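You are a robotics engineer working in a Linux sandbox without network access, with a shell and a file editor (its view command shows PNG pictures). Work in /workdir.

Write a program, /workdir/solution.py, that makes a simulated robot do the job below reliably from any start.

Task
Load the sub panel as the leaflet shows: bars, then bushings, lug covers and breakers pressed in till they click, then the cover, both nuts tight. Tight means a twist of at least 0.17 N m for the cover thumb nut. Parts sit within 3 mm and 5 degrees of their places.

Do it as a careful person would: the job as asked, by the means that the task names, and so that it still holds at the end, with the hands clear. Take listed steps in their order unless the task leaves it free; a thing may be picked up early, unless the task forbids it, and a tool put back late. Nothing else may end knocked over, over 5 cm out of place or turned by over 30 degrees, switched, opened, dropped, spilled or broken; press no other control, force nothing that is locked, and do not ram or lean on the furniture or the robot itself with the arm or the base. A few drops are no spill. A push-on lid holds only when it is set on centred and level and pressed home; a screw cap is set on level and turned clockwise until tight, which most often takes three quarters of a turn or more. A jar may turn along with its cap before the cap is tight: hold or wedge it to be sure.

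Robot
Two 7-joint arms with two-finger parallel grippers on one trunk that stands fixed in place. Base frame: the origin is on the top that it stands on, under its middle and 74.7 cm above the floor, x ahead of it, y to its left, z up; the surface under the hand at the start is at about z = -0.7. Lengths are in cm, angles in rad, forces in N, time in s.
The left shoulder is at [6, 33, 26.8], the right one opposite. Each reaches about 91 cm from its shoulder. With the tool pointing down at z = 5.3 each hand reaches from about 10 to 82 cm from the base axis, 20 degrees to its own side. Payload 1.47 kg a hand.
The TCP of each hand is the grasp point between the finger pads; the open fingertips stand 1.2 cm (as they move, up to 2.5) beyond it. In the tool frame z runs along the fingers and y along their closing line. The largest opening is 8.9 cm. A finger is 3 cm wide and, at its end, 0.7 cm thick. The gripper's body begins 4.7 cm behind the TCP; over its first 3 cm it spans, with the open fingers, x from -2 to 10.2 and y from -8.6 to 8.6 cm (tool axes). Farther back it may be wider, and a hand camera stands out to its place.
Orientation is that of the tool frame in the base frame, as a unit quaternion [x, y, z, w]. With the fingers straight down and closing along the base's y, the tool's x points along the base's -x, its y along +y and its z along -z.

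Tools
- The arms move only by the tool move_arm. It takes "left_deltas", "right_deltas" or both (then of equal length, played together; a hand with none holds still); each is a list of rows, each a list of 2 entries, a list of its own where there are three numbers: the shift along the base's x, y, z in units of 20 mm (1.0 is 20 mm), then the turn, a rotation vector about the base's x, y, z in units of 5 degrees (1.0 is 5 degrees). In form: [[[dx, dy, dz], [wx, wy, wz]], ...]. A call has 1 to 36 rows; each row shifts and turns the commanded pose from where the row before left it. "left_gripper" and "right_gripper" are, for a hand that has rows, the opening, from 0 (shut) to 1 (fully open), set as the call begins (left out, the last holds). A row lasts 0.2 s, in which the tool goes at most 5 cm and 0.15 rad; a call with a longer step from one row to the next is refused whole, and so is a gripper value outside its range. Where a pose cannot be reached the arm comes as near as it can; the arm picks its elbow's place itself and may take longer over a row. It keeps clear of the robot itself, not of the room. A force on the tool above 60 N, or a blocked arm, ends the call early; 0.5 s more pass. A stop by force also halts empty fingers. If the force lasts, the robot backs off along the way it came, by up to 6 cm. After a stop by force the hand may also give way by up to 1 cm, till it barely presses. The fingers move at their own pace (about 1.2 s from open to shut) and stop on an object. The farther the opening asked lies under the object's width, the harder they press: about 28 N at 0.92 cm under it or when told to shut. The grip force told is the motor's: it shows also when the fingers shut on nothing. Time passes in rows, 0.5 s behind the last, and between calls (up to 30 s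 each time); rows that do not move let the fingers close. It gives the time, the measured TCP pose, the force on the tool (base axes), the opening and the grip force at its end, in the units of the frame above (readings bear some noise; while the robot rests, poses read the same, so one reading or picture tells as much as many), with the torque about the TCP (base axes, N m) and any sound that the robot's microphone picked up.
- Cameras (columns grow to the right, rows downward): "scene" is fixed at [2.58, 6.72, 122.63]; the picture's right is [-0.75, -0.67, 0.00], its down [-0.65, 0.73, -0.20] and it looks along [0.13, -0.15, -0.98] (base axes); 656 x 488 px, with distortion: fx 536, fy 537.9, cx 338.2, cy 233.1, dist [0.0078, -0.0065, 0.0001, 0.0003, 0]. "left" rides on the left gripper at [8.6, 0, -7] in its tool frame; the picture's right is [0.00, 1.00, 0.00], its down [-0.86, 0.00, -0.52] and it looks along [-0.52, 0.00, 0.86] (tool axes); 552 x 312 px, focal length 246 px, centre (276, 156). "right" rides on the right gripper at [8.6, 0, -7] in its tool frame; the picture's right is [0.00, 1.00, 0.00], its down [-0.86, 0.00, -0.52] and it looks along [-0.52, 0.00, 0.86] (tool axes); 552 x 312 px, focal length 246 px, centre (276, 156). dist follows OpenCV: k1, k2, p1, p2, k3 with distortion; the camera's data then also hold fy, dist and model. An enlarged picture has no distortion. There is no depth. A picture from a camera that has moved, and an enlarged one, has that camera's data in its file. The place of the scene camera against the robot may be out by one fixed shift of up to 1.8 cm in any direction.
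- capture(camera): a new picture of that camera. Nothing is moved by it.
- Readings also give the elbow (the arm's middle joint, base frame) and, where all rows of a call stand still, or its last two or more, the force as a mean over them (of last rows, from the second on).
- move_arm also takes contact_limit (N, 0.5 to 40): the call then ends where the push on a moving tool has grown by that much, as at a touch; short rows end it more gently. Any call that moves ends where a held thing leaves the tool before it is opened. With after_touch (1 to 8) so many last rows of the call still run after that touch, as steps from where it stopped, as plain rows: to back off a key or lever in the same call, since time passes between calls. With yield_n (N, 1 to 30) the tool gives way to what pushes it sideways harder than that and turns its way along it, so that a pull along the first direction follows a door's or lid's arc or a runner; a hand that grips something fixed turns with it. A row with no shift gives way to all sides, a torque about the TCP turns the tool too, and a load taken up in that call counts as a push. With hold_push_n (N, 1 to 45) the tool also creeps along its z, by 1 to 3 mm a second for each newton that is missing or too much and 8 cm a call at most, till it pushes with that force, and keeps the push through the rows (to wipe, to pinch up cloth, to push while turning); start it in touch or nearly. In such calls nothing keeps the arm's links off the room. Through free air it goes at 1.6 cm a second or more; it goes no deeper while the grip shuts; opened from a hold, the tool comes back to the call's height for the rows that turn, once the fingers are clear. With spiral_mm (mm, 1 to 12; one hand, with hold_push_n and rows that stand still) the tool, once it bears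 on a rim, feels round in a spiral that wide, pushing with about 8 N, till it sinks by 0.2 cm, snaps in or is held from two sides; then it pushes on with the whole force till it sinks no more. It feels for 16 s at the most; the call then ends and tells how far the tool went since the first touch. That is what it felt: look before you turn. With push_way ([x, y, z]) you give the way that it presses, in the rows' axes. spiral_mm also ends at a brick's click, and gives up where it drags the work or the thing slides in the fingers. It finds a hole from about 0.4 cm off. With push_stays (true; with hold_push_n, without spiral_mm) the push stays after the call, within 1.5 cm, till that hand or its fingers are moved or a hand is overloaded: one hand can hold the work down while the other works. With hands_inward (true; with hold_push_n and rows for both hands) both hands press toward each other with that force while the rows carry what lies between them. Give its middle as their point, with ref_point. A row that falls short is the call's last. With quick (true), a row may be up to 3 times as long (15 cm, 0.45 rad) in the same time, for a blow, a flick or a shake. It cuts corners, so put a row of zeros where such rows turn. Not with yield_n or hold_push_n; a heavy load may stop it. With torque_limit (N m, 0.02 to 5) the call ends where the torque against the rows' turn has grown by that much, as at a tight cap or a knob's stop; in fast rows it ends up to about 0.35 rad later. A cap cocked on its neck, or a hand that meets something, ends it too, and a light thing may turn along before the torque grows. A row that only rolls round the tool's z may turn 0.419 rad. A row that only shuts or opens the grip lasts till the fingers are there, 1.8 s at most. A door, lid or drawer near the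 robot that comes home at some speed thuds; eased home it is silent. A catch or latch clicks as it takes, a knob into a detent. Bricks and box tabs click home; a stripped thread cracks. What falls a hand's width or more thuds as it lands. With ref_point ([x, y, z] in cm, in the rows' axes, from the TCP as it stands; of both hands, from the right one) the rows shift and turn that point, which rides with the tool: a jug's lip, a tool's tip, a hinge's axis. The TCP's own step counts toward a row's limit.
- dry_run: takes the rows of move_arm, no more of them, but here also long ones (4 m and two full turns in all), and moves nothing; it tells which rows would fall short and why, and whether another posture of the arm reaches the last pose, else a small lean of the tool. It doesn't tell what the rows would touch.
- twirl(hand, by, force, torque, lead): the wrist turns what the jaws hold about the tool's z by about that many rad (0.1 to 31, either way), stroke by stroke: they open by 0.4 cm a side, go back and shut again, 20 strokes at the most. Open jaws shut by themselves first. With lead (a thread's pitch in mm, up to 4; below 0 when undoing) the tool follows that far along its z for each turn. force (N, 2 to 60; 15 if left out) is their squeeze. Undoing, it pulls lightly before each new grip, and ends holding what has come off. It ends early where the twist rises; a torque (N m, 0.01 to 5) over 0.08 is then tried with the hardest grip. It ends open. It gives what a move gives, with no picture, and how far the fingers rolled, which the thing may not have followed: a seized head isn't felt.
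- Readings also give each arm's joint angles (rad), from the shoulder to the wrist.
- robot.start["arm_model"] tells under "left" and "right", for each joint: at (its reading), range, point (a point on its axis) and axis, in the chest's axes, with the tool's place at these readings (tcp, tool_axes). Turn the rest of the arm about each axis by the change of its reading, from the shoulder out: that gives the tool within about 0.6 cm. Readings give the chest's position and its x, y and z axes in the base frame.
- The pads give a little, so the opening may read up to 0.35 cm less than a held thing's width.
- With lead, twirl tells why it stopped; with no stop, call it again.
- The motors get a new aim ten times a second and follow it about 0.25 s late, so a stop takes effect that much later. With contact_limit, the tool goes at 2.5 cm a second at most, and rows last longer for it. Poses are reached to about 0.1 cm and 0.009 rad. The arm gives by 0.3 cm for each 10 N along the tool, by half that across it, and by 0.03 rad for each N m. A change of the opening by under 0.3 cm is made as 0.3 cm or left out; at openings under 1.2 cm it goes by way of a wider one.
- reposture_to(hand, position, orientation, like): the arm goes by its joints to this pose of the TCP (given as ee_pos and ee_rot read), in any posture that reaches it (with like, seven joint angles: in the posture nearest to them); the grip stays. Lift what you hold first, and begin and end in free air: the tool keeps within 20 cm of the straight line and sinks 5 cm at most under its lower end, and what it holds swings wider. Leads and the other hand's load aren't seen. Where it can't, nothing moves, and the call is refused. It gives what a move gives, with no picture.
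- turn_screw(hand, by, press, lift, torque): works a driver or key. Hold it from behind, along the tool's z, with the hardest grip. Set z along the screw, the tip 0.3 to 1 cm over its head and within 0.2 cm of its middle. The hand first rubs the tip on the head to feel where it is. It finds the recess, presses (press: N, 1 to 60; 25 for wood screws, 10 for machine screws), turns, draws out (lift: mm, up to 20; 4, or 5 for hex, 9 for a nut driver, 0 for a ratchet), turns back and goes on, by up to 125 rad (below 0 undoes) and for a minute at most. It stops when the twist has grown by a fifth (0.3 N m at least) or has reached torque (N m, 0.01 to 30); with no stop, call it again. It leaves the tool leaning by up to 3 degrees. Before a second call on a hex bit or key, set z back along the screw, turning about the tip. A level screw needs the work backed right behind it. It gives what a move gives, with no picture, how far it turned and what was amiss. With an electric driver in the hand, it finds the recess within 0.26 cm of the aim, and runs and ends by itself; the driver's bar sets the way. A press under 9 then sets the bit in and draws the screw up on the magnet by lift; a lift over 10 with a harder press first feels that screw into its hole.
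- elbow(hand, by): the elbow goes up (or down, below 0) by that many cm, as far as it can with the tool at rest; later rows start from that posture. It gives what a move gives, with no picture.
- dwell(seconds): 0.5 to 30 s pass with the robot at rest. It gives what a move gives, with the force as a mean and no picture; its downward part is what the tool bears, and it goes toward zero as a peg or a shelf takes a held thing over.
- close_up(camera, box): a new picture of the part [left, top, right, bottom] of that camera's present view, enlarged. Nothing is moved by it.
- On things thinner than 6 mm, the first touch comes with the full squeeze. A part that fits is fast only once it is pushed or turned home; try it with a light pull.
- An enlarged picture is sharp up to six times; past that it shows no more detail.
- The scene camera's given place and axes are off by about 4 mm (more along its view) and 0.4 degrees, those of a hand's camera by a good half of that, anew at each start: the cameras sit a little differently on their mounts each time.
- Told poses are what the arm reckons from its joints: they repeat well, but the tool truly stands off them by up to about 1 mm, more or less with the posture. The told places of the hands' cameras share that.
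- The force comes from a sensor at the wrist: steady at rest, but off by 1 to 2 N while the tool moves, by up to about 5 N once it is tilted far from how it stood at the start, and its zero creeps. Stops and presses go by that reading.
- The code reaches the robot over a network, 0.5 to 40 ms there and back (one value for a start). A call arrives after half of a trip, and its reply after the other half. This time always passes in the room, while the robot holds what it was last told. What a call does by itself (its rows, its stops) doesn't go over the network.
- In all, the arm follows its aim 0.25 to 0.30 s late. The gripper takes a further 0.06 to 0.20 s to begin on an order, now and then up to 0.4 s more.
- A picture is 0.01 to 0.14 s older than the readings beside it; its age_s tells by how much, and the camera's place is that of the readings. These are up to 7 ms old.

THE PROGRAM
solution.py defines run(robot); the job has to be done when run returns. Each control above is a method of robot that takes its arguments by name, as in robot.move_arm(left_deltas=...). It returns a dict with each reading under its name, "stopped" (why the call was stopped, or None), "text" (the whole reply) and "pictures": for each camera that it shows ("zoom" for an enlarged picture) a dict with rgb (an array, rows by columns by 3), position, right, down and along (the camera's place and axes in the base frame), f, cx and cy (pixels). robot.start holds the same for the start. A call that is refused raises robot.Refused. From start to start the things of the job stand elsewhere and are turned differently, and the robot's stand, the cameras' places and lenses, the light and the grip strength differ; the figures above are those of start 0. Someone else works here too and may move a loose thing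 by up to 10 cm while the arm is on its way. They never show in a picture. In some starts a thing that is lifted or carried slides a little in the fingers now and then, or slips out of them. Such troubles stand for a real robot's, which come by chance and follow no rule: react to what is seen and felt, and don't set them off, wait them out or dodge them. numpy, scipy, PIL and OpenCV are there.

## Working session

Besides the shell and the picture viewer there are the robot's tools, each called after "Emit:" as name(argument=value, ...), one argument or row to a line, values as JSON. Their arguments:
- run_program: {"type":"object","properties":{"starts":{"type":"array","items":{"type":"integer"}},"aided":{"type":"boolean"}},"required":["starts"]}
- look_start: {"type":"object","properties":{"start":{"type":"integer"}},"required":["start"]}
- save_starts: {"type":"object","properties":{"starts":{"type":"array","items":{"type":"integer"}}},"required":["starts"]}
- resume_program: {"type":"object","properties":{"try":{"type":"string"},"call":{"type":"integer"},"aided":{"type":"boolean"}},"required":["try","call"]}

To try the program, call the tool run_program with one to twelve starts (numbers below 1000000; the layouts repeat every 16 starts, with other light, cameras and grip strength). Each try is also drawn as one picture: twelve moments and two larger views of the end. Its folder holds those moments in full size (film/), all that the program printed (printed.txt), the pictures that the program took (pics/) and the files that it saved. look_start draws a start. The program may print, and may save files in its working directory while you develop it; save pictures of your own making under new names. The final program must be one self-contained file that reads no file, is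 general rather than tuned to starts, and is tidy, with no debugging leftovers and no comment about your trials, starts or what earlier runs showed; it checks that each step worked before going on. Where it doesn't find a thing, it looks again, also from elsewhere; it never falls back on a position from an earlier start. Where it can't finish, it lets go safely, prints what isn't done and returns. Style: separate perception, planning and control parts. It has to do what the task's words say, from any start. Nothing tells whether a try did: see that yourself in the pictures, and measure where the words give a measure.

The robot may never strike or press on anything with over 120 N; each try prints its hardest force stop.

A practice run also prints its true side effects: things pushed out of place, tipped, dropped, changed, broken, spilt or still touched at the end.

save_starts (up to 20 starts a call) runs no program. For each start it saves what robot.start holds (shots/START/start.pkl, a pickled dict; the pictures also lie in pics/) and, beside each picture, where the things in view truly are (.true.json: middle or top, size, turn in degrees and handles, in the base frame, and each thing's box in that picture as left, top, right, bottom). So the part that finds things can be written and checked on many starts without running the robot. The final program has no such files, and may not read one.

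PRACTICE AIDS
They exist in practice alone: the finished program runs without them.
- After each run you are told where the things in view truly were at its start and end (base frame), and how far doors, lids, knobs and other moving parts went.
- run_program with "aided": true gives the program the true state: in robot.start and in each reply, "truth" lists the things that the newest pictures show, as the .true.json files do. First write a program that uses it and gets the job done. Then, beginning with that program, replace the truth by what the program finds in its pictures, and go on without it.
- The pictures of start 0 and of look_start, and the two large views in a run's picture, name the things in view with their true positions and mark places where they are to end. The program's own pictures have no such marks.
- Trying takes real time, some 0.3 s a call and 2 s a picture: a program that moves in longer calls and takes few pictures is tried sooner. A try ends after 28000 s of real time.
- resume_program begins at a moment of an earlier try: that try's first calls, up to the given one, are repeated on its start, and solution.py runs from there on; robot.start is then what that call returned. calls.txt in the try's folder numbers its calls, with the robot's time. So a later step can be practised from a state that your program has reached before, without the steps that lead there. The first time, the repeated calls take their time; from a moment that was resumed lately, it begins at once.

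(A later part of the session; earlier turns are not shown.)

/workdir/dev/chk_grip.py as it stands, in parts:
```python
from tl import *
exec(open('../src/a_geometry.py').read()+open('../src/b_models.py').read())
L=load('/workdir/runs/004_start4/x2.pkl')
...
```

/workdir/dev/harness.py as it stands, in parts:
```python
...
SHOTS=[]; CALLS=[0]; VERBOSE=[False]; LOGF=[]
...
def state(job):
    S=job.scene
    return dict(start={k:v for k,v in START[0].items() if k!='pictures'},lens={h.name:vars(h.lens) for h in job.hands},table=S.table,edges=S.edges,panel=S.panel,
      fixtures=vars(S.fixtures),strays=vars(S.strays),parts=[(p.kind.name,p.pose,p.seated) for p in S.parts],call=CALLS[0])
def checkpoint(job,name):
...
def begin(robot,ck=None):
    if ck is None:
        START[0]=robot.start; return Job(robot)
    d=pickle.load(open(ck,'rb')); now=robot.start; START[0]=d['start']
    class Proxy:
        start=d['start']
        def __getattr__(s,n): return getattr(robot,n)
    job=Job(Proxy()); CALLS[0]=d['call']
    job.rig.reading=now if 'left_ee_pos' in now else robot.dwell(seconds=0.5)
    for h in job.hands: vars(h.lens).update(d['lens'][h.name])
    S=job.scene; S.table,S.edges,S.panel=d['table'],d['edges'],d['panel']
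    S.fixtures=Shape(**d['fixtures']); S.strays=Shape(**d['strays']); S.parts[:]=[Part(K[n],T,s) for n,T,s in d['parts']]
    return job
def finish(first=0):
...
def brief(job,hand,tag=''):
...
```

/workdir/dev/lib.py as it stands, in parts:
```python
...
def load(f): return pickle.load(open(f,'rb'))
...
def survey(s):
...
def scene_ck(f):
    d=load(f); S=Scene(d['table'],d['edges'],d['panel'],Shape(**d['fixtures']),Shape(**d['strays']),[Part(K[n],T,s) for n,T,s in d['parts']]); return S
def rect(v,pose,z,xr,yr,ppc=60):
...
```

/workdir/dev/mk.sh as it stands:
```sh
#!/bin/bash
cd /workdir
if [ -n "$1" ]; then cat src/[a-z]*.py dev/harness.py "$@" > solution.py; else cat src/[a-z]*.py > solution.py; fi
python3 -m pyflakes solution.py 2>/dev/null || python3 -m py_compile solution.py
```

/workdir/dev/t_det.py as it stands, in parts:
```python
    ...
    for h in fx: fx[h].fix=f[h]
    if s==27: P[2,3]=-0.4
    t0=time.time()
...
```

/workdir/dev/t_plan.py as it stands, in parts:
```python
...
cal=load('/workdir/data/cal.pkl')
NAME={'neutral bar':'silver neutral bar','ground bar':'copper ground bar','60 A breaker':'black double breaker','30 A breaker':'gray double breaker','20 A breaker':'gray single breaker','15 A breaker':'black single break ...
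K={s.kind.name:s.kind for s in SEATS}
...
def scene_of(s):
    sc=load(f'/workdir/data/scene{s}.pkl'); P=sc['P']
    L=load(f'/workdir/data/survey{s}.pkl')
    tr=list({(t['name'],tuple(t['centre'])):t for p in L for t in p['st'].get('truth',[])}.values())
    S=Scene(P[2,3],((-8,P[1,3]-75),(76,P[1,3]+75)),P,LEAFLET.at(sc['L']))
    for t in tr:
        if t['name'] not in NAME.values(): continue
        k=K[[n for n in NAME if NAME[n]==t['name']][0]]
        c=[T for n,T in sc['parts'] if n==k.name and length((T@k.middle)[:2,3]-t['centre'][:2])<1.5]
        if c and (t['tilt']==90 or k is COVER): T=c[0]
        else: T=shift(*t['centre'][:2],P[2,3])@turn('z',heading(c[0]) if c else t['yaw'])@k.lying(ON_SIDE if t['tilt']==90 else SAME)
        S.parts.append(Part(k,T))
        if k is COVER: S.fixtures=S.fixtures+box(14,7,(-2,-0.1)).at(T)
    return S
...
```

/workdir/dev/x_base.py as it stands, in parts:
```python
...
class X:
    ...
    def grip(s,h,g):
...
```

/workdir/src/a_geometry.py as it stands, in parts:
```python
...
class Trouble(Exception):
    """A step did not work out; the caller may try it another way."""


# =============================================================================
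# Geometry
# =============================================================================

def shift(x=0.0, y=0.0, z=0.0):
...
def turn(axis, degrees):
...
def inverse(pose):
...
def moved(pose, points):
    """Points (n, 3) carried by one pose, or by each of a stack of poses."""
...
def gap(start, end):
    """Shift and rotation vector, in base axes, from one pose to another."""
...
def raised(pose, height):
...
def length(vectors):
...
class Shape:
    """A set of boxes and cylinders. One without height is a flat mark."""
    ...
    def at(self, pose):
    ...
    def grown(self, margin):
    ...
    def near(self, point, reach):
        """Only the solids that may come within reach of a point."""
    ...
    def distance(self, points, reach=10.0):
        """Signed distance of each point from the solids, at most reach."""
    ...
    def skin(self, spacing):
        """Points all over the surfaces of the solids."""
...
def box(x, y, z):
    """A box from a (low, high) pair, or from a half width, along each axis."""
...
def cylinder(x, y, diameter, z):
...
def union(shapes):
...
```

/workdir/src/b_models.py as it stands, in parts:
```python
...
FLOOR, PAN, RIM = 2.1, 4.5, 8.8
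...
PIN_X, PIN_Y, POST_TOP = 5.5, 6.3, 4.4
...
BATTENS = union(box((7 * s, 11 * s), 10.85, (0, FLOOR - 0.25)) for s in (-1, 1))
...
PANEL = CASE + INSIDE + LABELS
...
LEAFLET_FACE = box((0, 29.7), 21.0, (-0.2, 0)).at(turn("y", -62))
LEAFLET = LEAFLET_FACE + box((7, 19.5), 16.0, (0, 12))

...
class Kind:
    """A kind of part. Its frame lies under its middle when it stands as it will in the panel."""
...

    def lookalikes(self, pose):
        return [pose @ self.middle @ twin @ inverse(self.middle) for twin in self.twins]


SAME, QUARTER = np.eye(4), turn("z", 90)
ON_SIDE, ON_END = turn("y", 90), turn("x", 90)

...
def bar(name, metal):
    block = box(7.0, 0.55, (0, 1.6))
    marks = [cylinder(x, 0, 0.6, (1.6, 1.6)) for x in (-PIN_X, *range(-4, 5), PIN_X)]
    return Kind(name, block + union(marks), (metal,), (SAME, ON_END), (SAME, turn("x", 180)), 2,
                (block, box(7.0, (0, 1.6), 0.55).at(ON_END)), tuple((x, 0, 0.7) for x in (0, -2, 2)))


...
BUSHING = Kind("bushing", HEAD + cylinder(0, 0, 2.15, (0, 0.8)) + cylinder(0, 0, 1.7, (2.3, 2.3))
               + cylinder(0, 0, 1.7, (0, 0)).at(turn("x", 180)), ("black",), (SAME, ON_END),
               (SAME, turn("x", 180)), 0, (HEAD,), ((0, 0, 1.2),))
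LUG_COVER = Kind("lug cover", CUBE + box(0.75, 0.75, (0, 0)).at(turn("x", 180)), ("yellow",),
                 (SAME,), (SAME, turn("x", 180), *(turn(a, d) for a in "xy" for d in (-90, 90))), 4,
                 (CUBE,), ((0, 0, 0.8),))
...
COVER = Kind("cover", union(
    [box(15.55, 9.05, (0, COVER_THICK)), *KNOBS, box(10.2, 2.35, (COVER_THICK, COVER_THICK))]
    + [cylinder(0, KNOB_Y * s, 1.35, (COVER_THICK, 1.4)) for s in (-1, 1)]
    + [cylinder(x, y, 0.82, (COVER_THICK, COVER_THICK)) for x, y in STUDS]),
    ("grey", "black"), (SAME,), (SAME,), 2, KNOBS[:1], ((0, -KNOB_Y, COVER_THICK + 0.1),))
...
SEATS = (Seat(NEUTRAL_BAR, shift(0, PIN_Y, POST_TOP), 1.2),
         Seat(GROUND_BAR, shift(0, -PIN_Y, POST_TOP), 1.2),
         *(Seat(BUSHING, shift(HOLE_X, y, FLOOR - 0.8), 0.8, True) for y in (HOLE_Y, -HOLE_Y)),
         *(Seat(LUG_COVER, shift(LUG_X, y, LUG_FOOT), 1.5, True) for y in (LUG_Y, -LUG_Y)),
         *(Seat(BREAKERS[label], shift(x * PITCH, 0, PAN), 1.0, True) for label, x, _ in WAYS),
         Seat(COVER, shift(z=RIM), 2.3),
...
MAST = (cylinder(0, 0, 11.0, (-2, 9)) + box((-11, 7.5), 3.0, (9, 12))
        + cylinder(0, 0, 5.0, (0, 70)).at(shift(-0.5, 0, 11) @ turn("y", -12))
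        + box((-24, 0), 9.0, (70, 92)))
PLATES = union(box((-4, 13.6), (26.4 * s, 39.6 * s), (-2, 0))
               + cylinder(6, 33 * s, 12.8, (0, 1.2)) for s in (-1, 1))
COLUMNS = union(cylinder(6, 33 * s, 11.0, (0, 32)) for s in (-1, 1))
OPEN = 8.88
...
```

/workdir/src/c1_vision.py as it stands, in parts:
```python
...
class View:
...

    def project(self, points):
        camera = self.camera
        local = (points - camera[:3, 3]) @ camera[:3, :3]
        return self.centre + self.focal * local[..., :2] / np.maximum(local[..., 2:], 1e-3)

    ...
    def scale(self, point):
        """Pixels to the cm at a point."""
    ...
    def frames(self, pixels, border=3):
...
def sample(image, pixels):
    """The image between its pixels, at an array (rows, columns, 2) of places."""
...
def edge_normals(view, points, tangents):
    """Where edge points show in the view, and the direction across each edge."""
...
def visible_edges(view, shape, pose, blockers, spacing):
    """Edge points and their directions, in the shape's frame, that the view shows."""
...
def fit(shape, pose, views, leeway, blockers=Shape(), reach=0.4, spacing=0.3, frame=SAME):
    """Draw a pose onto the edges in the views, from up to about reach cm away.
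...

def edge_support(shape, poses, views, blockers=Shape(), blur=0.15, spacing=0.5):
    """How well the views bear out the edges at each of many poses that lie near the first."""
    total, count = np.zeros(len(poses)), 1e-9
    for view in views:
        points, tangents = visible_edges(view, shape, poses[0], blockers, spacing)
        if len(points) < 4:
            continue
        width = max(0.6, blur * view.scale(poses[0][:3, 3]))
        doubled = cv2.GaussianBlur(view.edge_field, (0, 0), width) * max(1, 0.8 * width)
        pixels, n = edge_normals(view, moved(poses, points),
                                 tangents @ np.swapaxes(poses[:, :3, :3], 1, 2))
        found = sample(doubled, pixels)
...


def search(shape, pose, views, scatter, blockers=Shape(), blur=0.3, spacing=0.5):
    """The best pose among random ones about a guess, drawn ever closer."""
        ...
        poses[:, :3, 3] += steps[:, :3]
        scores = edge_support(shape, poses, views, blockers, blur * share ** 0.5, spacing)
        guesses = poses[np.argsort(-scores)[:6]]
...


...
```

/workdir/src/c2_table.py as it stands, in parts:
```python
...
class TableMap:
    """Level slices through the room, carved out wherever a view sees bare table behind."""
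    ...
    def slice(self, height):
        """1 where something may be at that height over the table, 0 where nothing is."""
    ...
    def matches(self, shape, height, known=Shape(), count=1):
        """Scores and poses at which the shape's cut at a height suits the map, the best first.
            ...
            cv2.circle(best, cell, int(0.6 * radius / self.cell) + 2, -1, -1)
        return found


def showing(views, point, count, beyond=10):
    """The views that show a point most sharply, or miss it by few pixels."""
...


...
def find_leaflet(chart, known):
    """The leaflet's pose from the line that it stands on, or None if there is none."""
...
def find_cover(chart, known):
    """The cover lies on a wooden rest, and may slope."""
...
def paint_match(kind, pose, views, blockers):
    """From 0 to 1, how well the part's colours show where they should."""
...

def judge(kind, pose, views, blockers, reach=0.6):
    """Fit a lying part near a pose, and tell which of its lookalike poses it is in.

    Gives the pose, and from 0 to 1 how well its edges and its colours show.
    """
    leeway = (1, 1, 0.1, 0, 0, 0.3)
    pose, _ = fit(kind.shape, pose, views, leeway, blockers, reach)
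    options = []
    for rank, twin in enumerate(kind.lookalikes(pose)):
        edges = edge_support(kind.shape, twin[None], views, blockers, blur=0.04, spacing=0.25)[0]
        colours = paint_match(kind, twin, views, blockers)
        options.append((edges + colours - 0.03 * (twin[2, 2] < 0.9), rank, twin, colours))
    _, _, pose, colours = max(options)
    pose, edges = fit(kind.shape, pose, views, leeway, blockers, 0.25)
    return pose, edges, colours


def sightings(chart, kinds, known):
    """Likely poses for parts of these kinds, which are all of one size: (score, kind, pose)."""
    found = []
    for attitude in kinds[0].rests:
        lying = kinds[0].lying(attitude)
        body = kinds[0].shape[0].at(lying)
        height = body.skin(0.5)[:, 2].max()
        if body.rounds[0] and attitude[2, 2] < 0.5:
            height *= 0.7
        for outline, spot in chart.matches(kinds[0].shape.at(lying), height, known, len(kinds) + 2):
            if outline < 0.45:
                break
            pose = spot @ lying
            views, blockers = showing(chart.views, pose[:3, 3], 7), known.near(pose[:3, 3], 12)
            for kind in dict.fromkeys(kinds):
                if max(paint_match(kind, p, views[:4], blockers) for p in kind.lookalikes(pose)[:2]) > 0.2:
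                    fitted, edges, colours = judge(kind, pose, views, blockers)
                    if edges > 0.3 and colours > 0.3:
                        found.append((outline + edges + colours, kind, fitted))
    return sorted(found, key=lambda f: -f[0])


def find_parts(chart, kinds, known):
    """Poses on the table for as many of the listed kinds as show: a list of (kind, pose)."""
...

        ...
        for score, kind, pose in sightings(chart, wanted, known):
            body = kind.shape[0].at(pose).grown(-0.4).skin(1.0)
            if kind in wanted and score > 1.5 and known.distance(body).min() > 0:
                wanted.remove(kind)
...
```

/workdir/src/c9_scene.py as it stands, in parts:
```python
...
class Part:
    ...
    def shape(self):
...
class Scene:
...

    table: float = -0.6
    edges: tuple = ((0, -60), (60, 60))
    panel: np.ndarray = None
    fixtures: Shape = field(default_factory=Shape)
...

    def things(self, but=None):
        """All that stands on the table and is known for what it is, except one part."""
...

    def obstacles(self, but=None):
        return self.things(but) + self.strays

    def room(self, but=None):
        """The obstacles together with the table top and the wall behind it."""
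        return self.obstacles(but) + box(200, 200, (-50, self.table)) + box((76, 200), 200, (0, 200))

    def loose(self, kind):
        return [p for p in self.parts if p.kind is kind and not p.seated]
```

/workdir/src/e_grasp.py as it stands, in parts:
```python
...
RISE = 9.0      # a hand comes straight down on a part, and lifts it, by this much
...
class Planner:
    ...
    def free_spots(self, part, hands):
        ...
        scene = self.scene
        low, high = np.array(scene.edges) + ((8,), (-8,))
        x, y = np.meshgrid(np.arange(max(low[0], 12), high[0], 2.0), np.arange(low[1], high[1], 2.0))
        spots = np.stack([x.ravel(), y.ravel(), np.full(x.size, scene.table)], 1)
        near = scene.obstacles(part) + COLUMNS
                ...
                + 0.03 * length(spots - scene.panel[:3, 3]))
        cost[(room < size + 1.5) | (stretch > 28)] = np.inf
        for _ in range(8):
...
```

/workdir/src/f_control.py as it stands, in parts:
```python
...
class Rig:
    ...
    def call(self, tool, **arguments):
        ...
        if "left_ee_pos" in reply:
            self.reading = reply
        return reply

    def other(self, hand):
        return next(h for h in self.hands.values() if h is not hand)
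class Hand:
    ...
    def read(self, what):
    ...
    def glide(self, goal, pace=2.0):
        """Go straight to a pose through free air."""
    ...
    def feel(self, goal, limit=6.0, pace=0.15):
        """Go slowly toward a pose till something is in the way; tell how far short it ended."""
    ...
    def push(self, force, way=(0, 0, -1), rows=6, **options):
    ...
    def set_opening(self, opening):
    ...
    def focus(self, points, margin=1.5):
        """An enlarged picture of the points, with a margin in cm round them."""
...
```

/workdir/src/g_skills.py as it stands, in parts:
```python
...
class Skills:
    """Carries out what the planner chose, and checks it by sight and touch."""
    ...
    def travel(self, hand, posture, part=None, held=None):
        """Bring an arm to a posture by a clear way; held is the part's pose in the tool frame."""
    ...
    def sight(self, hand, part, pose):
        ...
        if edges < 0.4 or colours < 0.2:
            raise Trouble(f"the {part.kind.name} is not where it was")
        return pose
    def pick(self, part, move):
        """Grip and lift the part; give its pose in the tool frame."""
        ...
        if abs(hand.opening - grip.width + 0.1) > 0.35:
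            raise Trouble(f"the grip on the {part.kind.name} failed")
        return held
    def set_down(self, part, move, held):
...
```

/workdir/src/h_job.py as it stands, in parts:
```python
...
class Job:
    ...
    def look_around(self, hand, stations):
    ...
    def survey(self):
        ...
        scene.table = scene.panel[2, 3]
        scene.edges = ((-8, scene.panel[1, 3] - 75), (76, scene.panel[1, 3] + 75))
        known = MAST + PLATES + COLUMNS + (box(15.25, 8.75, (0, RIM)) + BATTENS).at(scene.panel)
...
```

View /workdir/pics/a.png

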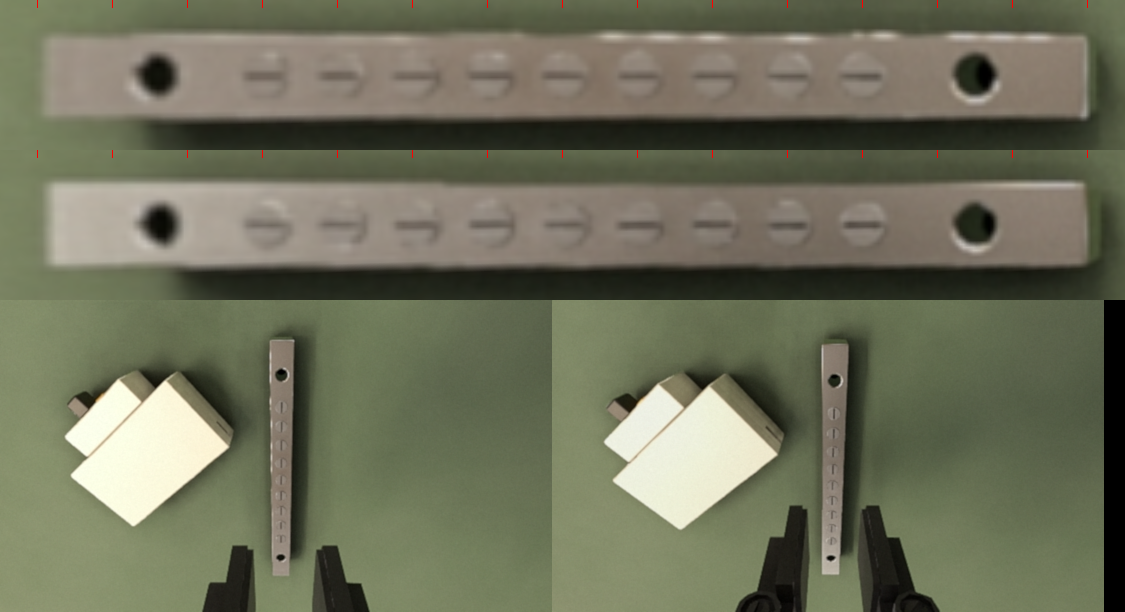

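```bash
cd /workdir; python3 - <<'E'
p='src/c1_vision.py'; s=open(p).read()
a=s.index('def edge_support'); b=s.index('def search(')
s=s[:a]+'''def edge_evidence(shape, poses, views, blockers=Shape(), blur=0.15, spacing=0.5):
    """How well the views bear out each edge point, at each of many poses near the first."""
    evidence = [np.zeros((len(poses), 1))]
    for view in views:
        points, tangents = visible_edges(view, shape, poses[0], blockers, spacing)
        if len(points) < 4:
            continue
        doubled = view.blurred_edges(round(max(0.6, blur * view.scale(poses[0][:3, 3])), 1))
        pixels, n = edge_normals(view, moved(poses, points),
                                 tangents @ np.swapaxes(poses[:, :3, :3], 1, 2))
        found = sample(doubled, pixels)
        evidence.append((found[..., 0] * (n[..., 0] ** 2 - n[..., 1] ** 2)
                         + found[..., 1] * 2 * n[..., 0] * n[..., 1]) * view.frames(pixels))
    return np.hstack(evidence)


'''+s[b:]
s=s.replace("scores = edge_support(shape, poses, views, blockers, blur * share ** 0.5, spacing)","scores = edge_evidence(shape, poses, views, blockers, blur * share ** 0.5, spacing).sum(1)")
s=s.replace('''    def project(self, points):''','''    def blurred_edges(self, width):
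        return cv2.GaussianBlur(self.edge_field, (0, 0), width) * max(1, 0.8 * width)

    def project(self, points):''')
open(p,'w').write(s)

p='src/c2_table.py'; s=open(p).read()
a=s.index('def judge('); b=s.index('def find_parts(')
s=s[:a]+'''def judge(kind, pose, views, blockers, reach=0.6):
    """Fit a lying part near a pose, and tell which of its lookalike poses it is in.

    Gives the pose, and from 0 to 1 how well its edges and its colours show.
    """
    leeway = (1, 1, 0.1, 0, 0, 0.3)
    pose, _ = fit(kind.shape, pose, views, leeway, blockers, reach)
    fits = [fit(kind.shape, twin, views, leeway, blockers, 0.25) for twin in kind.lookalikes(pose)]
    evidence = [edge_evidence(kind.shape, p[None], views, blockers, 0.03, 0.2) for p, _ in fits]
    colours = [paint_match(kind, p, views, blockers) for p, _ in fits]
    best = np.argmax([(e - 0.08).sum() / max(e.size for e in evidence) + c + 0.04 * (p[2, 2] > 0.9)
                      for e, c, (p, _) in zip(evidence, colours, fits)])
    return *fits[best], colours[best]


def sightings(chart, kinds, known):
    """Likely poses for parts of these kinds, which are all of one size: (score, kind, pose)."""
    found = []
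    for attitude in kinds[0].rests:
        lying = kinds[0].lying(attitude)
        body = kinds[0].shape[0].at(lying)
        height = body.skin(0.5)[:, 2].max()
        if body.rounds[0] and abs(attitude[2, 2]) < 0.5:
            height *= 0.7
        unusual = 0.25 * (attitude is not kinds[0].rests[0])
        for outline, spot in chart.matches(kinds[0].shape.at(lying), height, known, len(kinds) + 3):
            if outline < 0.35:
                break
            pose = spot @ lying
            views, blockers = showing(chart.views, pose[:3, 3], 7), known.near(pose[:3, 3], 12)
            for kind in dict.fromkeys(kinds):
                if max(paint_match(kind, p, views[:4], blockers) for p in kind.lookalikes(pose)[:2]) > 0.2:
                    fitted, edges, colours = judge(kind, pose, views, blockers)
                    if edges > 0.3 and colours > 0.3:
                        found.append((outline + edges + colours - unusual, kind, fitted))
    return sorted(found, key=lambda f: -f[0])


'''+s[b:]
s=s.replace('''            body = kind.shape[0].at(pose).grown(-0.4).skin(1.0)
            if kind in wanted and score > 1.5 and known.distance(body).min() > 0:''','''            body = kind.shape[0].at(pose).grown(-0.4).skin(1.0)
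            if kind in wanted and score > 1.5 and known.distance(body).min() > -0.1:''')
open(p,'w').write(s)
p='src/b_models.py'; s=open(p).read()
s=s.replace('''("black",), (SAME, ON_END),
               (SAME, turn("x", 180)), 0,''','''("black",), (SAME, ON_END, OVER),
               (SAME, OVER), 0,''').replace('ON_SIDE, ON_END = turn("y", 90), turn("x", 90)','ON_SIDE, ON_END, OVER = turn("y", 90), turn("x", 90), turn("x", 180)')
s=s.replace('.at(turn("x", 180))','.at(OVER)').replace('(SAME, turn("x", 180))','(SAME, OVER)').replace('(SAME, turn("x", 180), *','(SAME, OVER, *')
s=s.replace('''    marks = [cylinder(x, 0, 0.6, (1.6, 1.6)) for x in (-PIN_X, *range(-4, 5), PIN_X)]
    return Kind(name, block + union(marks),''','''    holes = union(cylinder(PIN_X * s, 0, 0.6, (0.8, 0.8)) for s in (-1, 1))
    slots = union(box((x - 0.25, x + 0.25), 0.05, (1.6, 1.6)) for x in range(-4, 5))
    return Kind(name, block + slots + (holes + holes.at(OVER)).at(shift(z=0.8)),''')
open(p,'w').write(s)
E
cd dev; sed -i 's/if s==27: P\[2,3\]=-0.4/if s==27: continue/' t_det.py; cp ../data/scene27.pkl /tmp/; (python3 t_det.py 16 17 18 19 20 21 22 23 > /tmp/a.txt 2>&1 &) ; python3 t_det.py 24 25 26 28 29 30 31 > /tmp/b.txt 2>&1; sleep 25; cat /tmp/a.txt /tmp/b.txt | sed 's/leaf \[[^]]*\]//; s/array//g'
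```

```text
16  n 15 rms [0.05 0.07 0.1 ] [('lug cover', ([-0.04, -0.03, -0.15]), 90, 0), ('lug cover', ([-0.06, -0.1 ,  0.09]), 90, 0)] min 1.94 bushing rej [(2.23, 'GFI breaker'), (2.19, '20 A breaker')] t 1 1 16
17  n 15 rms [0.06 0.07 0.12] [('bushing', ([ 0.  , -0.02,  0.29]), 180, 0), ('bushing', ([0.  , 0.15, 0.13]), 180, 0), ('lug cover', ([-0.02, -0.  , -0.06]), 90, 0), ('lug cover', ([-0.07,  0.06,  0.02]), 90, 0)] min 1.74 bushing rej [(2.22, 'GFI breaker'), (2.16, '20 A breaker')] t 1 1 17
18  n 14 rms [0.06 0.03 0.14] [('lug cover', ([-0.09, -0.02, -0.07]), 90, 0), ('lug cover', ([ 0.01,  0.02, -0.1 ]), 90, 0)] min 2.04 bushing rej [(2.28, 'lug cover'), (2.28, '20 A breaker')] t 1 1 15
19  n 14 rms [0.08 0.07 0.17] [('bushing', ([0.04, 0.13, 0.05]), 180, 0), ('bushing', ([ 0.15, -0.07, -0.01]), 180, 0), ('lug cover', ([ 0.06, -0.01, -0.15]), 90, 0)] min 1.94 bushing rej [(2.27, '20 A breaker'), (1.78, 'ground bar')] t 1 1 17
20  n 14 rms [0.07 0.11 0.21] [('lug cover', ([-0.09,  0.09, -0.11]), 90, 0), ('lug cover', ([-0.04,  0.05, -0.21]), 90, 0)] min 2.02 bushing rej [(2.19, 'GFI breaker'), (2.17, '20 A breaker')] t 1 1 18
21  n 14 rms [0.07 0.04 0.15] [('bushing', ([ 0.11,  0.  , -0.15]), 180, 0), ('lug cover', ([-0.08,  0.03,  0.03]), 90, 0), ('lug cover', ([ 0.03,  0.01, -0.07]), 90, 0)] min 2.12 bushing rej [(2.29, '20 A breaker'), (2.16, 'GFI breaker')] t 1 1 17
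22  n 15 rms [0.03 0.05 0.09] [('bushing', ([ 0.05, -0.02,  0.25]), 180, 0), ('bushing', ([-0.01,  0.02,  0.14]), 180, 0), ('lug cover', ([0.01, 0.01, 0.03]), 90, 0), ('lug cover', ([-0.03, -0.04,  0.03]), 90, 0)] min 1.91 bushing rej [(2.24, '20 A breaker'), (2.19, 'GFI breaker')] t 1 1 18
23  n 15 rms [0.06 0.06 0.1 ] [('lug cover', ([-0.08, -0.03, -0.04]), 90, 0), ('lug cover', ([ 0.08, -0.03, -0.04]), 90, 0)] min 2.16 lug cover rej [(2.35, '20 A breaker'), (1.62, 'ground bar')] t 1 1 20
24  n 15 rms [0.06 0.04 0.24] [('lug cover', ([-0.09,  0.06, -0.09]), 90, 0), ('lug cover', ([-0.06,  0.02, -0.13]), 90, 0), ('cover', ([0.12, 0.05, 0.73]), 7, 5)] min 2.06 bushing rej [(2.23, 'GFI breaker'), (2.22, '20 A breaker')] t 1 0 16
25  n 15 rms [0.06 0.07 0.1 ] [('lug cover', ([-0.06, -0.02,  0.06]), 90, 0), ('lug cover', ([-0.05, -0.08,  0.03]), 90, 0)] min 2.01 bushing rej [(2.24, '20 A breaker'), (2.13, 'GFI breaker')] t 1 1 16
26  n 14 rms [0.05 0.05 0.12] [('lug cover', ([ 0.02, -0.01, -0.07]), 90, 0), ('lug cover', ([-0.01,  0.05,  0.04]), 90, 0)] min 2.03 bushing rej [(2.24, '20 A breaker'), (2.14, 'GFI breaker')] t 1 1 17
28  n 15 rms [0.04 0.06 0.11] [('bushing', ([0.04, 0.12, 0.09]), 180, 0), ('bushing', ([0.03, 0.05, 0.27]), 180, 0), ('lug cover', ([ 0.  , -0.04,  0.01]), 90, 0), ('lug cover', ([ 0.01,  0.06, -0.03]), 90, 0)] min 1.9 bushing rej [(2.23, '20 A breaker'), (2.21, 'GFI breaker')] t 1 1 17
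29  n 15 rms [0.06 0.04 0.34] [('lug cover', ([ 0.02, -0.12, -0.14]), 90, 0), ('lug cover', ([-0.06,  0.02, -0.07]), 90, 0), ('cover', ([ 0.03,  0.03, -1.25]), 5, 0)] min 2.0 bushing rej [(2.31, 'GFI breaker'), (2.2, '20 A breaker')] t 1 1 17
30  n 15 rms [0.07 0.06 0.13] [('lug cover', ([-0.14,  0.07,  0.07]), 90, 0)] min 1.8 bushing rej [(2.28, '20 A breaker'), (1.81, 'neutral bar')] t 1 1 17
31  n 14 rms [0.05 0.06 0.17] [('bushing', ([-0.01, -0.06,  0.51]), 180, 0), ('lug cover', ([-0.1 , -0.04,  0.01]), 90, 0), ('lug cover', ([-0.08, -0.01,  0.02]), 90, 0)] min 1.85 bushing rej [(2.26, 'GFI breaker'), (2.23, '20 A breaker')] t 1 1 18
```

```bash
cd /workdir; python3 - <<'E'
p='src/c2_table.py'; s=open(p).read()
s=s.replace('''    best = np.argmax([(e - 0.08).sum() / max(e.size for e in evidence) + c + 0.04 * (p[2, 2] > 0.9)
''','''    doubt = 4 / max(v.scale(pose[:3, 3]) for v in views)
    best = np.argmax([(e - 0.08).sum() / max(e.size for e in evidence) + c + doubt * kind.is_usual(p)
''')
s=s.replace('''        unusual = 0.25 * (attitude is not kinds[0].rests[0])
''','').replace("found.append((outline + edges + colours - unusual, kind, fitted))","found.append((outline + edges + colours + 0.3 * kind.is_usual(fitted),\n                                      kind, fitted))").replace("score > 1.5","score > 1.7")
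s=s.replace('''def showing(''','''    def unexplained(self, known, edges):
        """The middles of patches that are neither bare table nor a known thing, the largest first."""
        places = self.places(0.8)
        unknown = ((self.slice(0.8) > 0.5) & (known.distance(places, 2) > 0.7)
                   & ((places[..., :2] > edges[0]) & (places[..., :2] < edges[1])).all(-1))
        depth = ndimage.distance_transform_edt(unknown) * self.cell
        spots = []
        while depth.max() > 0.4:
            spots.append(places[np.unravel_index(np.argmax(depth), depth.shape)])
            depth[length(places - spots[-1]) < 12] = 0
        return spots


def showing(''').replace('''        return found


    def unexplained''','''        return found

    def unexplained''')
open(p,'w').write(s)
p='src/b_models.py'; s=open(p).read()
s=s.replace('''    def lookalikes(self, pose):''','''    def is_usual(self, pose):
        """Whether it lies as such parts mostly do: in its first rest, or the mirror of it."""
        return pose[2, 2] > -0.5 and abs(pose[2, :3] @ self.rests[0][2, :3]) > 0.9

    def lookalikes(self, pose):''')
open(p,'w').write(s)
E
cd dev; cat > q.py <<'E'
from t_plan import *
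ims=[]
for s in (18,19,20,21,26,31):
    V,fx,tr=survey(s); P,f=cal[s]
    for h in fx: fx[h].fix=f[h]
    sc=load(f'/workdir/data/scene{s}.pkl')
    known=MAST+PLATES+COLUMNS+(box(15.25,8.75,(0,RIM))+BATTENS).at(P)+box((0,19.5),21,(0,3)).at(sc['L'])+union((box(15.55,9.05,(-2,0.5)) if n=='cover' else K[n].shape).at(T) for n,T in sc['parts'])
    M=TableMap(V,P[2,3],(-6,-85),(72,80),0.25)
    pl=M.places(0.8); im=np.dstack([255-M.slice(0.8)*255]*3).astype(np.uint8); im[known.distance(pl,2)<0.7]=(200,160,120)
    sp=M.unexplained(known,((-2,P[1,3]-72),(66,P[1,3]+72)))
    for i,q in enumerate(sp): cv2.putText(im,str(i),tuple(int(a) for a in (q[:2]-M.low)/0.25),0,0.6,(0,0,255),2)
    for t in tr:
        if t['name'] in NAME.values() and not any(NAME[n]==t['name'] and length(T[:2,3]-t['centre'][:2])<4.5 for n,T in sc['parts']): cv2.circle(im,tuple(int(a) for a in (np.array(t['centre'][:2])-M.low)/0.25),12,(0,200,0),1)
    ims.append(im[40:-30])
cv2.imwrite('/workdir/pics/a.png',cv2.resize(np.hstack(ims),None,fx=0.8,fy=0.8,interpolation=cv2.INTER_AREA))
E
python3 q.py
```

```text
(no output)
```

View /workdir/pics/a.png

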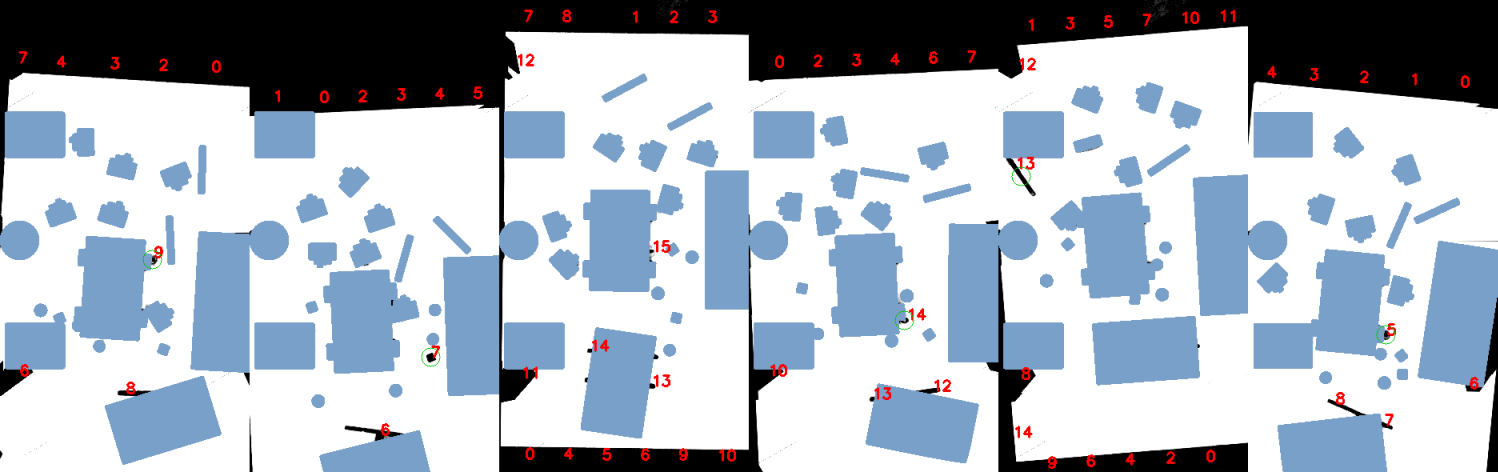

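```bash
cd /workdir; python3 - <<'E'
p='src/c2_table.py'; s=open(p).read()
a=s.index('    def unexplained('); b=s.index('def showing(')
s=s[:a]+'''    def boxes(self, mask, heights):
        """An upright box round each patch of a mask, the largest first."""
        contours, _ = cv2.findContours(np.uint8(mask), cv2.RETR_EXTERNAL, cv2.CHAIN_APPROX_SIMPLE)
        found = []
        for contour in sorted(contours, key=cv2.contourArea, reverse=True):
            middle, size, yaw = cv2.minAreaRect(contour)
            place = shift(*self.low + self.cell * np.array(middle), self.table) @ turn("z", yaw)
            found.append(box(*(np.array(size) + 1) * self.cell / 2, heights).at(place))
        return union(found)

    def table_top(self):
        """A tall box over the table's top."""
        return self.boxes(ndimage.binary_opening(self.slice(0) < 0.3, iterations=3), 500)[0]

    def unexplained(self, known, top):
        """Low boxes round whatever is neither bare table nor a known thing."""
        places = self.places(0.8)
        unknown = ((self.slice(0.8) > 0.5) & (known.distance(places, 2) > 0.6)
                   & (top.distance(places) < -3))
        return self.boxes(ndimage.binary_opening(unknown), (0, 2.5))


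'''+s[b:]
open(p,'w').write(s)

p='src/c9_scene.py'; s=open(p).read()
s=s.replace("    edges: tuple = ((0, -60), (60, 60))\n","    top: Shape = None\n").replace("box((76, 200)","box((75, 200)")
open(p,'w').write(s)

p='src/e_grasp.py'; s=open(p).read()
s=s.replace('''        low, high = np.array(scene.edges) + ((8,), (-8,))
        x, y = np.meshgrid(np.arange(max(low[0], 12), high[0], 2.0), np.arange(low[1], high[1], 2.0))
''','''        x, y = np.meshgrid(np.arange(12, 66, 2.0), np.arange(-70, 71, 2.0))
''').replace("cost[(room < size + 1.5) | (stretch > 28)] = np.inf","cost[(room < size + 1.5) | (stretch > 28) | (scene.top.distance(spots) > -12)] = np.inf")
open(p,'w').write(s)

p='src/a_geometry.py'; s=open(p).read()
s=s.replace('''    """A step did not work out; the caller may try it another way."""
''','''    """A step did not work out; the caller may try it another way."""


class Lost(Trouble):
    """The part in question is not where it was thought to be."""
''')
open(p,'w').write(s)

p='src/f_control.py'; s=open(p).read()
s=s.replace('''            self.reading = reply
        return reply''','''            self.reading = reply
        if "left the tool" in (reply.get("stopped") or ""):
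            raise Lost("the part slipped out of the fingers")
        return reply''')
open(p,'w').write(s)

p='src/g_skills.py'; s=open(p).read()
s=s.replace('raise Trouble(f"the {part.kind.name} is not where it was")','raise Lost(f"the {part.kind.name} is not where it was")').replace('raise Trouble(f"the grip on','raise Lost(f"the grip on')
open(p,'w').write(s)

p='src/h_job.py'; s=open(p).read()
a=s.index('        scene.edges = ')
s=s[:a]+'''        chart = TableMap(views, scene.table, (-12, -110), (90, 110), 0.5)
        scene.top = chart.table_top()
        leaflet = find_leaflet(chart, scene.footprints())
        if leaflet is not None:
            scene.fixtures = LEAFLET.at(leaflet)
        cover = find_cover(chart, scene.footprints())
        if cover is not None:
            scene.parts.append(Part(COVER, cover))
            scene.fixtures += box(14, 7.5, (-3, -0.1)).at(cover)
        chart = TableMap(views, scene.table, (-8, -85), (72, 85), 0.25)
        self.note_parts(chart)
        scene.strays = chart.unexplained(scene.footprints(), scene.top)
        for patch in scene.strays.poses:
            if scene.missing():
                self.search(patch[:3, 3])
        scene.strays = chart.unexplained(scene.footprints(), scene.top)

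    def note_parts(self, chart):
        wanted = [kind for kind in self.scene.missing() if kind is not COVER]
        self.scene.parts += [Part(*found) for found in find_parts(chart, wanted, self.scene.footprints())]

    def search(self, place):
        """Look from several sides at the table round a place, for the parts that are missing."""
        target, views = np.append(place[:2], self.scene.table), []
        stations = [(target + (x, y, 32), target) for x, y in ((-12, 0), (0, 12), (12, 0), (0, -12))]
        for hand in sorted(self.hands, key=lambda h: abs(length((target - h.chain.shoulder)[:2]) - 35)):
            if len(views) < 12:
                views += self.look_around(hand, stations)
        self.note_parts(TableMap(views, self.scene.table, place[:2] - 24, place[:2] + 24, 0.2))

    def install(self, seat):
        """Bring a part to its seat, by way of other places on the table where it has to."""
        scene, skills = self.scene, self.skills
        for _ in range(10):
            part = scene.loose(seat.kind)[0]
            move = self.planner.move(part, seat)
            hand = move.hand
            try:
                held = skills.pick(part, move)
                skills.travel(hand, move.leave.posture, part, held)
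                if move.seats:
                    return skills.insert(part, move, held, seat)
                skills.set_down(part, move, held)
            except Lost as trouble:
                print(trouble)
                scene.parts.remove(part)
                hand.set_opening(OPEN)
                self.search(hand.pose[:3, 3])


'''
open(p,'w').write(s)

p='src/c9_scene.py'; s=open(p).read()
s=s.replace('''    def obstacles(self''','''    def footprints(self):
        """What is known to hide the table."""
        return self.things() + COLUMNS + box(15.25, 8.75, (0, RIM)).at(self.panel)

    def obstacles(self''').replace('''    def loose(self, kind):''','''    def missing(self):
        kinds = [seat.kind for seat in SEATS]
        for part in self.parts:
            kinds.remove(part.kind)
        return kinds

    def loose(self, kind):''')
open(p,'w').write(s)
p='src/b_models.py'; s=open(p).read()
s=s.replace("LEAFLET = LEAFLET_FACE + box((7, 19.5), 16.0, (0, 12))","LEAFLET = LEAFLET_FACE + box((7, 19.5), 16.0, (0, 12)) + box((0.5, 19.5), 21.0, (0, 1))")
open(p,'w').write(s)
p='dev/harness.py'; s=open(p).read()
s=s.replace("edges=S.edges,","top=vars(S.top),").replace("S.table,S.edges,S.panel=d['table'],d['edges'],d['panel']","S.table,S.top,S.panel=d['table'],Shape(**d['top']),d['panel']")
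open(p,'w').write(s)
p='dev/lib.py'; s=open(p).read()
s=s.replace("d['edges']","Shape(**d['top'])")
open(p,'w').write(s)
p='dev/t_plan.py'; s=open(p).read()
s=s.replace("((-8,P[1,3]-75),(76,P[1,3]+75))","box((-8,76),(P[1,3]-75,P[1,3]+75),500)")
open(p,'w').write(s)
E
cat > dev/y2.py <<'E'
def measure(sk,hand,part,seat,held,goal):
    S=sk.scene; pose=hand.pose@held
    view=hand.focus(np.concatenate([part.kind.shape.at(T).skin(1.0) for T in (pose,goal)]),2.0)
    f,sup=fit(part.kind.shape,pose,[view],(0.5,0.02,0.5,0.005,0.1,0.005),S.things(part).near(pose[:3,3],20),0.4,0.2,hand.pose)
    done=union(p.shape for p in S.parts if p.seated).at(inverse(S.panel))
    P,sp=fit(PANEL+done,S.panel,[view],(0.2,0.2,0.01,0,0,0.002),part.kind.shape.at(f).grown(0.15),0.25,0.25)
    h2=inverse(hand.pose)@f
    print('  inhand',np.r_[h2[:3,3]-held[:3,3],np.degrees(gap(held,h2)[3:])] ,round(sup,2),'panel',gap(S.panel,P)[:3],round(sp,2),'shot',view.number)
    SHOTS[-1]['fits']=[(part.kind.name,f),('panel',P)]
    return h2,P
def insert(sk,part,m,held,seat):
        job=JOB[0]; S=sk.scene; hand=m.hand; print(part.kind.name,hand.name)
        goal=m.leave.pose
        hand.glide(raised(goal,seat.lead+0.5)@inverse(held))
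        h2,P=measure(sk,hand,part,seat,held,goal)
        goal=P@inverse(S.panel)@goal; held=h2
        hand.glide(raised(goal,seat.lead+0.3)@inverse(held))
        short=hand.feel(raised(goal,-0.2)@inverse(held),5.0,0.1); brief(job,hand,'  feel %.2f'%(short-0.2))
        for F in (5,10,20):
            hand.push(F); brief(job,hand,'  push %d z %.2f'%(F,(hand.pose@held)[2,3]-goal[2,3]))
        measure(sk,hand,part,seat,held,goal)
        hand.set_opening(m.grip.width+0.4); hand.glide(raised(hand.pose,RISE))
        part.pose=goal; part.seated=True
        view=hand.focus(part.shape.skin(1.0),2.0)
        f,sup=fit(part.kind.shape,goal,[view],(0.03,0.03,0.5,0.05,0.05,0.05),S.things(part)); SHOTS[-1]['fits']=[(part.kind.name,f),('panel',P)]
        print('  after',gap(goal,f),round(sup,2),'goal',part.middle,[ (t['centre'],t['yaw'],t.get('tilt')) for t in job.rig.reading.get('truth',[]) if length(np.array(t['centre'])-part.middle)<2])
Skills.insert=insert
JOB=[None]
def run(robot):
    job=JOB[0]=begin(robot)
    try:
      job.survey(); checkpoint(job,'survey'); print(job.scene.missing(),len(job.scene.strays.poses))
      for seat in SEATS[:2]+SEATS[4:6]: job.install(seat)
      checkpoint(job,'lugs')
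    finally: finish(72)
E
dev/mk.sh dev/y2.py
```

```text
(no output)
```

Emit:
run_program(
  starts=[16],
  aided=true,
)

```text
start 16: the program crashed; ended at 188 s after 165 calls; force stops 1, the hardest at 68 N; side effects: wj boot1 is still touched; picture: runs/014_start16/film.png
truly, at the start (base frame, cm): silver neutral bar middle [40.3, -51.8, 0.1], turned -90.0 degrees; copper ground bar middle [44.2, -18.8, 0.1], turned -120.0 degrees; gray panel cover middle [46.5, 40.3, 2.0], turned 97.0 degrees; black double breaker middle [17.4, -26.0, 1.8], turned -105.0 degrees; black single breaker middle [34.5, -36.9, 0.6], turned 126.0 degrees; gray double breaker middle [43.7, 1.6, 1.8], turned -25.0 degrees; white single breaker middle [32.6, -49.4, 0.6], turned 158.0 degrees; black single breaker middle [56.9, -32.6, 0.6], turned -87.0 degrees; black cable bushing middle [15.5, 16.5, 0.5], turned -164.0 degrees; yellow lug cover middle [26.6, 14.6, 0.4], turned -109.0 degrees; cover thumb nut middle [34.6, 14.2, 0.1], turned -70.0 degrees; black cable bushing middle [15.1, -5.7, 0.5], turned -180.0 degrees; yellow lug cover middle [39.8, 16.9, 0.4], turned 157.0 degrees; cover thumb nut middle [25.5, 20.1, 0.1], turned -80.0 degrees; leaflet middle [63.5, -1.4, 12.6], turned -90.0 degrees
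truly, at the end (base frame, cm): silver neutral bar middle [34.9, -2.8, 4.6], turned 90.0 degrees; copper ground bar middle [22.2, -2.8, 4.6], turned -90.0 degrees; gray panel cover middle [46.5, 40.3, 2.0], turned 97.0 degrees; black double breaker middle [17.4, -26.0, 1.8], turned -105.0 degrees; gray single breaker middle [11.5, -45.5, 0.6], turned 102.0 degrees; black single breaker middle [34.5, -36.9, 0.6], turned 126.0 degrees; gray double breaker middle [43.7, 1.6, 1.8], turned -25.0 degrees; white single breaker middle [32.6, -49.4, 0.6], turned 158.0 degrees; black single breaker middle [56.9, -32.6, 0.6], turned -87.0 degrees; black cable bushing middle [15.5, 16.5, 0.5], turned -164.0 degrees; yellow lug cover middle [26.6, 14.6, 0.4], turned -109.0 degrees; cover thumb nut middle [34.6, 14.2, 0.1], turned -70.0 degrees; black cable bushing middle [15.1, -5.7, 0.5], turned -180.0 degrees; yellow lug cover middle [31.1, 9.8, 7.5], turned -90.0 degrees; cover thumb nut middle [25.5, 20.1, 0.1], turned -80.0 degrees; panel cover rest middle [40.5, 35.5, 0.0], turned -78.0 degrees
74
  feel -0.02 F [-0.5 -0.1  0. ] open 1.07 stop: stopped in row 18 (right hand): the force on the tool changed by as much as was asked; the commanded pose now lies on the row's line, as far along as the tool got | sound: None
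  push 5 z -0.03 F [-2.  -3.   4.7] open 1.12 stop: None | sound: None
  push 10 z -0.05 F [-3.5 -3.7  9.4] open 1.12 stop: None | sound: None
  push 20 z -0.05 F [-6.9 -7.2 18.9] open 1.12 stop: None | sound: None
  inhand [-0.03 -0.02 -0.06 -0.17 -0.45 -0.04] 0.92 panel [ 0.    0.14 -0.02] 0.74 shot 75
  after [ 0.   -0.01  0.11  0.01 -0.01 -0.  ] 0.94 goal [34.86 -2.83  4.54] [([34.9, -2.8, 4.6], 90.0, 0)]
ground bar right
  inhand [-0.03 -0.04  0.02 -0.22 -0.28 -0.02] 0.89 panel [-0.06  0.14 -0.02] 0.71 shot 79
  feel 0.00 F [-0.4 -0.3  1.1] open 1.07 stop: stopped in row 17 (right hand): the force on the tool changed by as much as was asked; the commanded pose now lies on the row's line, as far along as the tool got | sound: None
  push 5 z -0.01 F [ 0.  -0.3  1.3] open 1.07 stop: None | sound: None
  push 10 z -0.01 F [-1.3 -3.4  8.4] open 1.07 stop: None | sound: None
  push 20 z -0.01 F [-1.8 -8.6 18.8] open 1.07 stop: None | sound: None
  inhand [ 0.01  0.01 -0.07  0.05  0.27  0.05] 0.87 panel [-0.05  0.17 -0.02] 0.69 shot 80
  after [0.01 0.01 0.14 0.01 0.02 0.  ] 0.92 goal [22.17 -2.81  4.54] [([22.2, -2.8, 4.6], -90.0, 0)]
lug cover left
  inhand [-0.19  0.    0.45  0.02  2.34 -0.03] 0.97 panel [0.12 0.03 0.01] 0.68 shot 84
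Traceback (most recent call last):
  File "solution.py", line 1800, in run
    for seat in SEATS[:2]+SEATS[4:6]: job.install(seat)
                                      ~~~~~~~~~~~^^^^^^
  File "solution.py", line 1717, in install
    return skills.insert(part, move, held, seat)
           ~~~~~~~~~~~~~^^^^^^^^^^^^^^^^^^^^^^^^
  File "solution.py", line 1784, in insert
    hand.glide(raised(goal,seat.lead+0.3)@inverse(held))
    ~~~~~~~~~~^^^^^^^^^^^^^^^^^^^^^^^^^^^^^^^^^^^^^^^^^^
  File "solution.py", line 1516, in glide
    raise Trouble(f"the {self.name} arm was stopped: {stopped}")
<run_path>.Trouble: the left arm was stopped: stopped in row 1 (left hand): the force on the tool passed its limit at 68 N (the readings are from after the stop); the commanded pose is now the measured one
```

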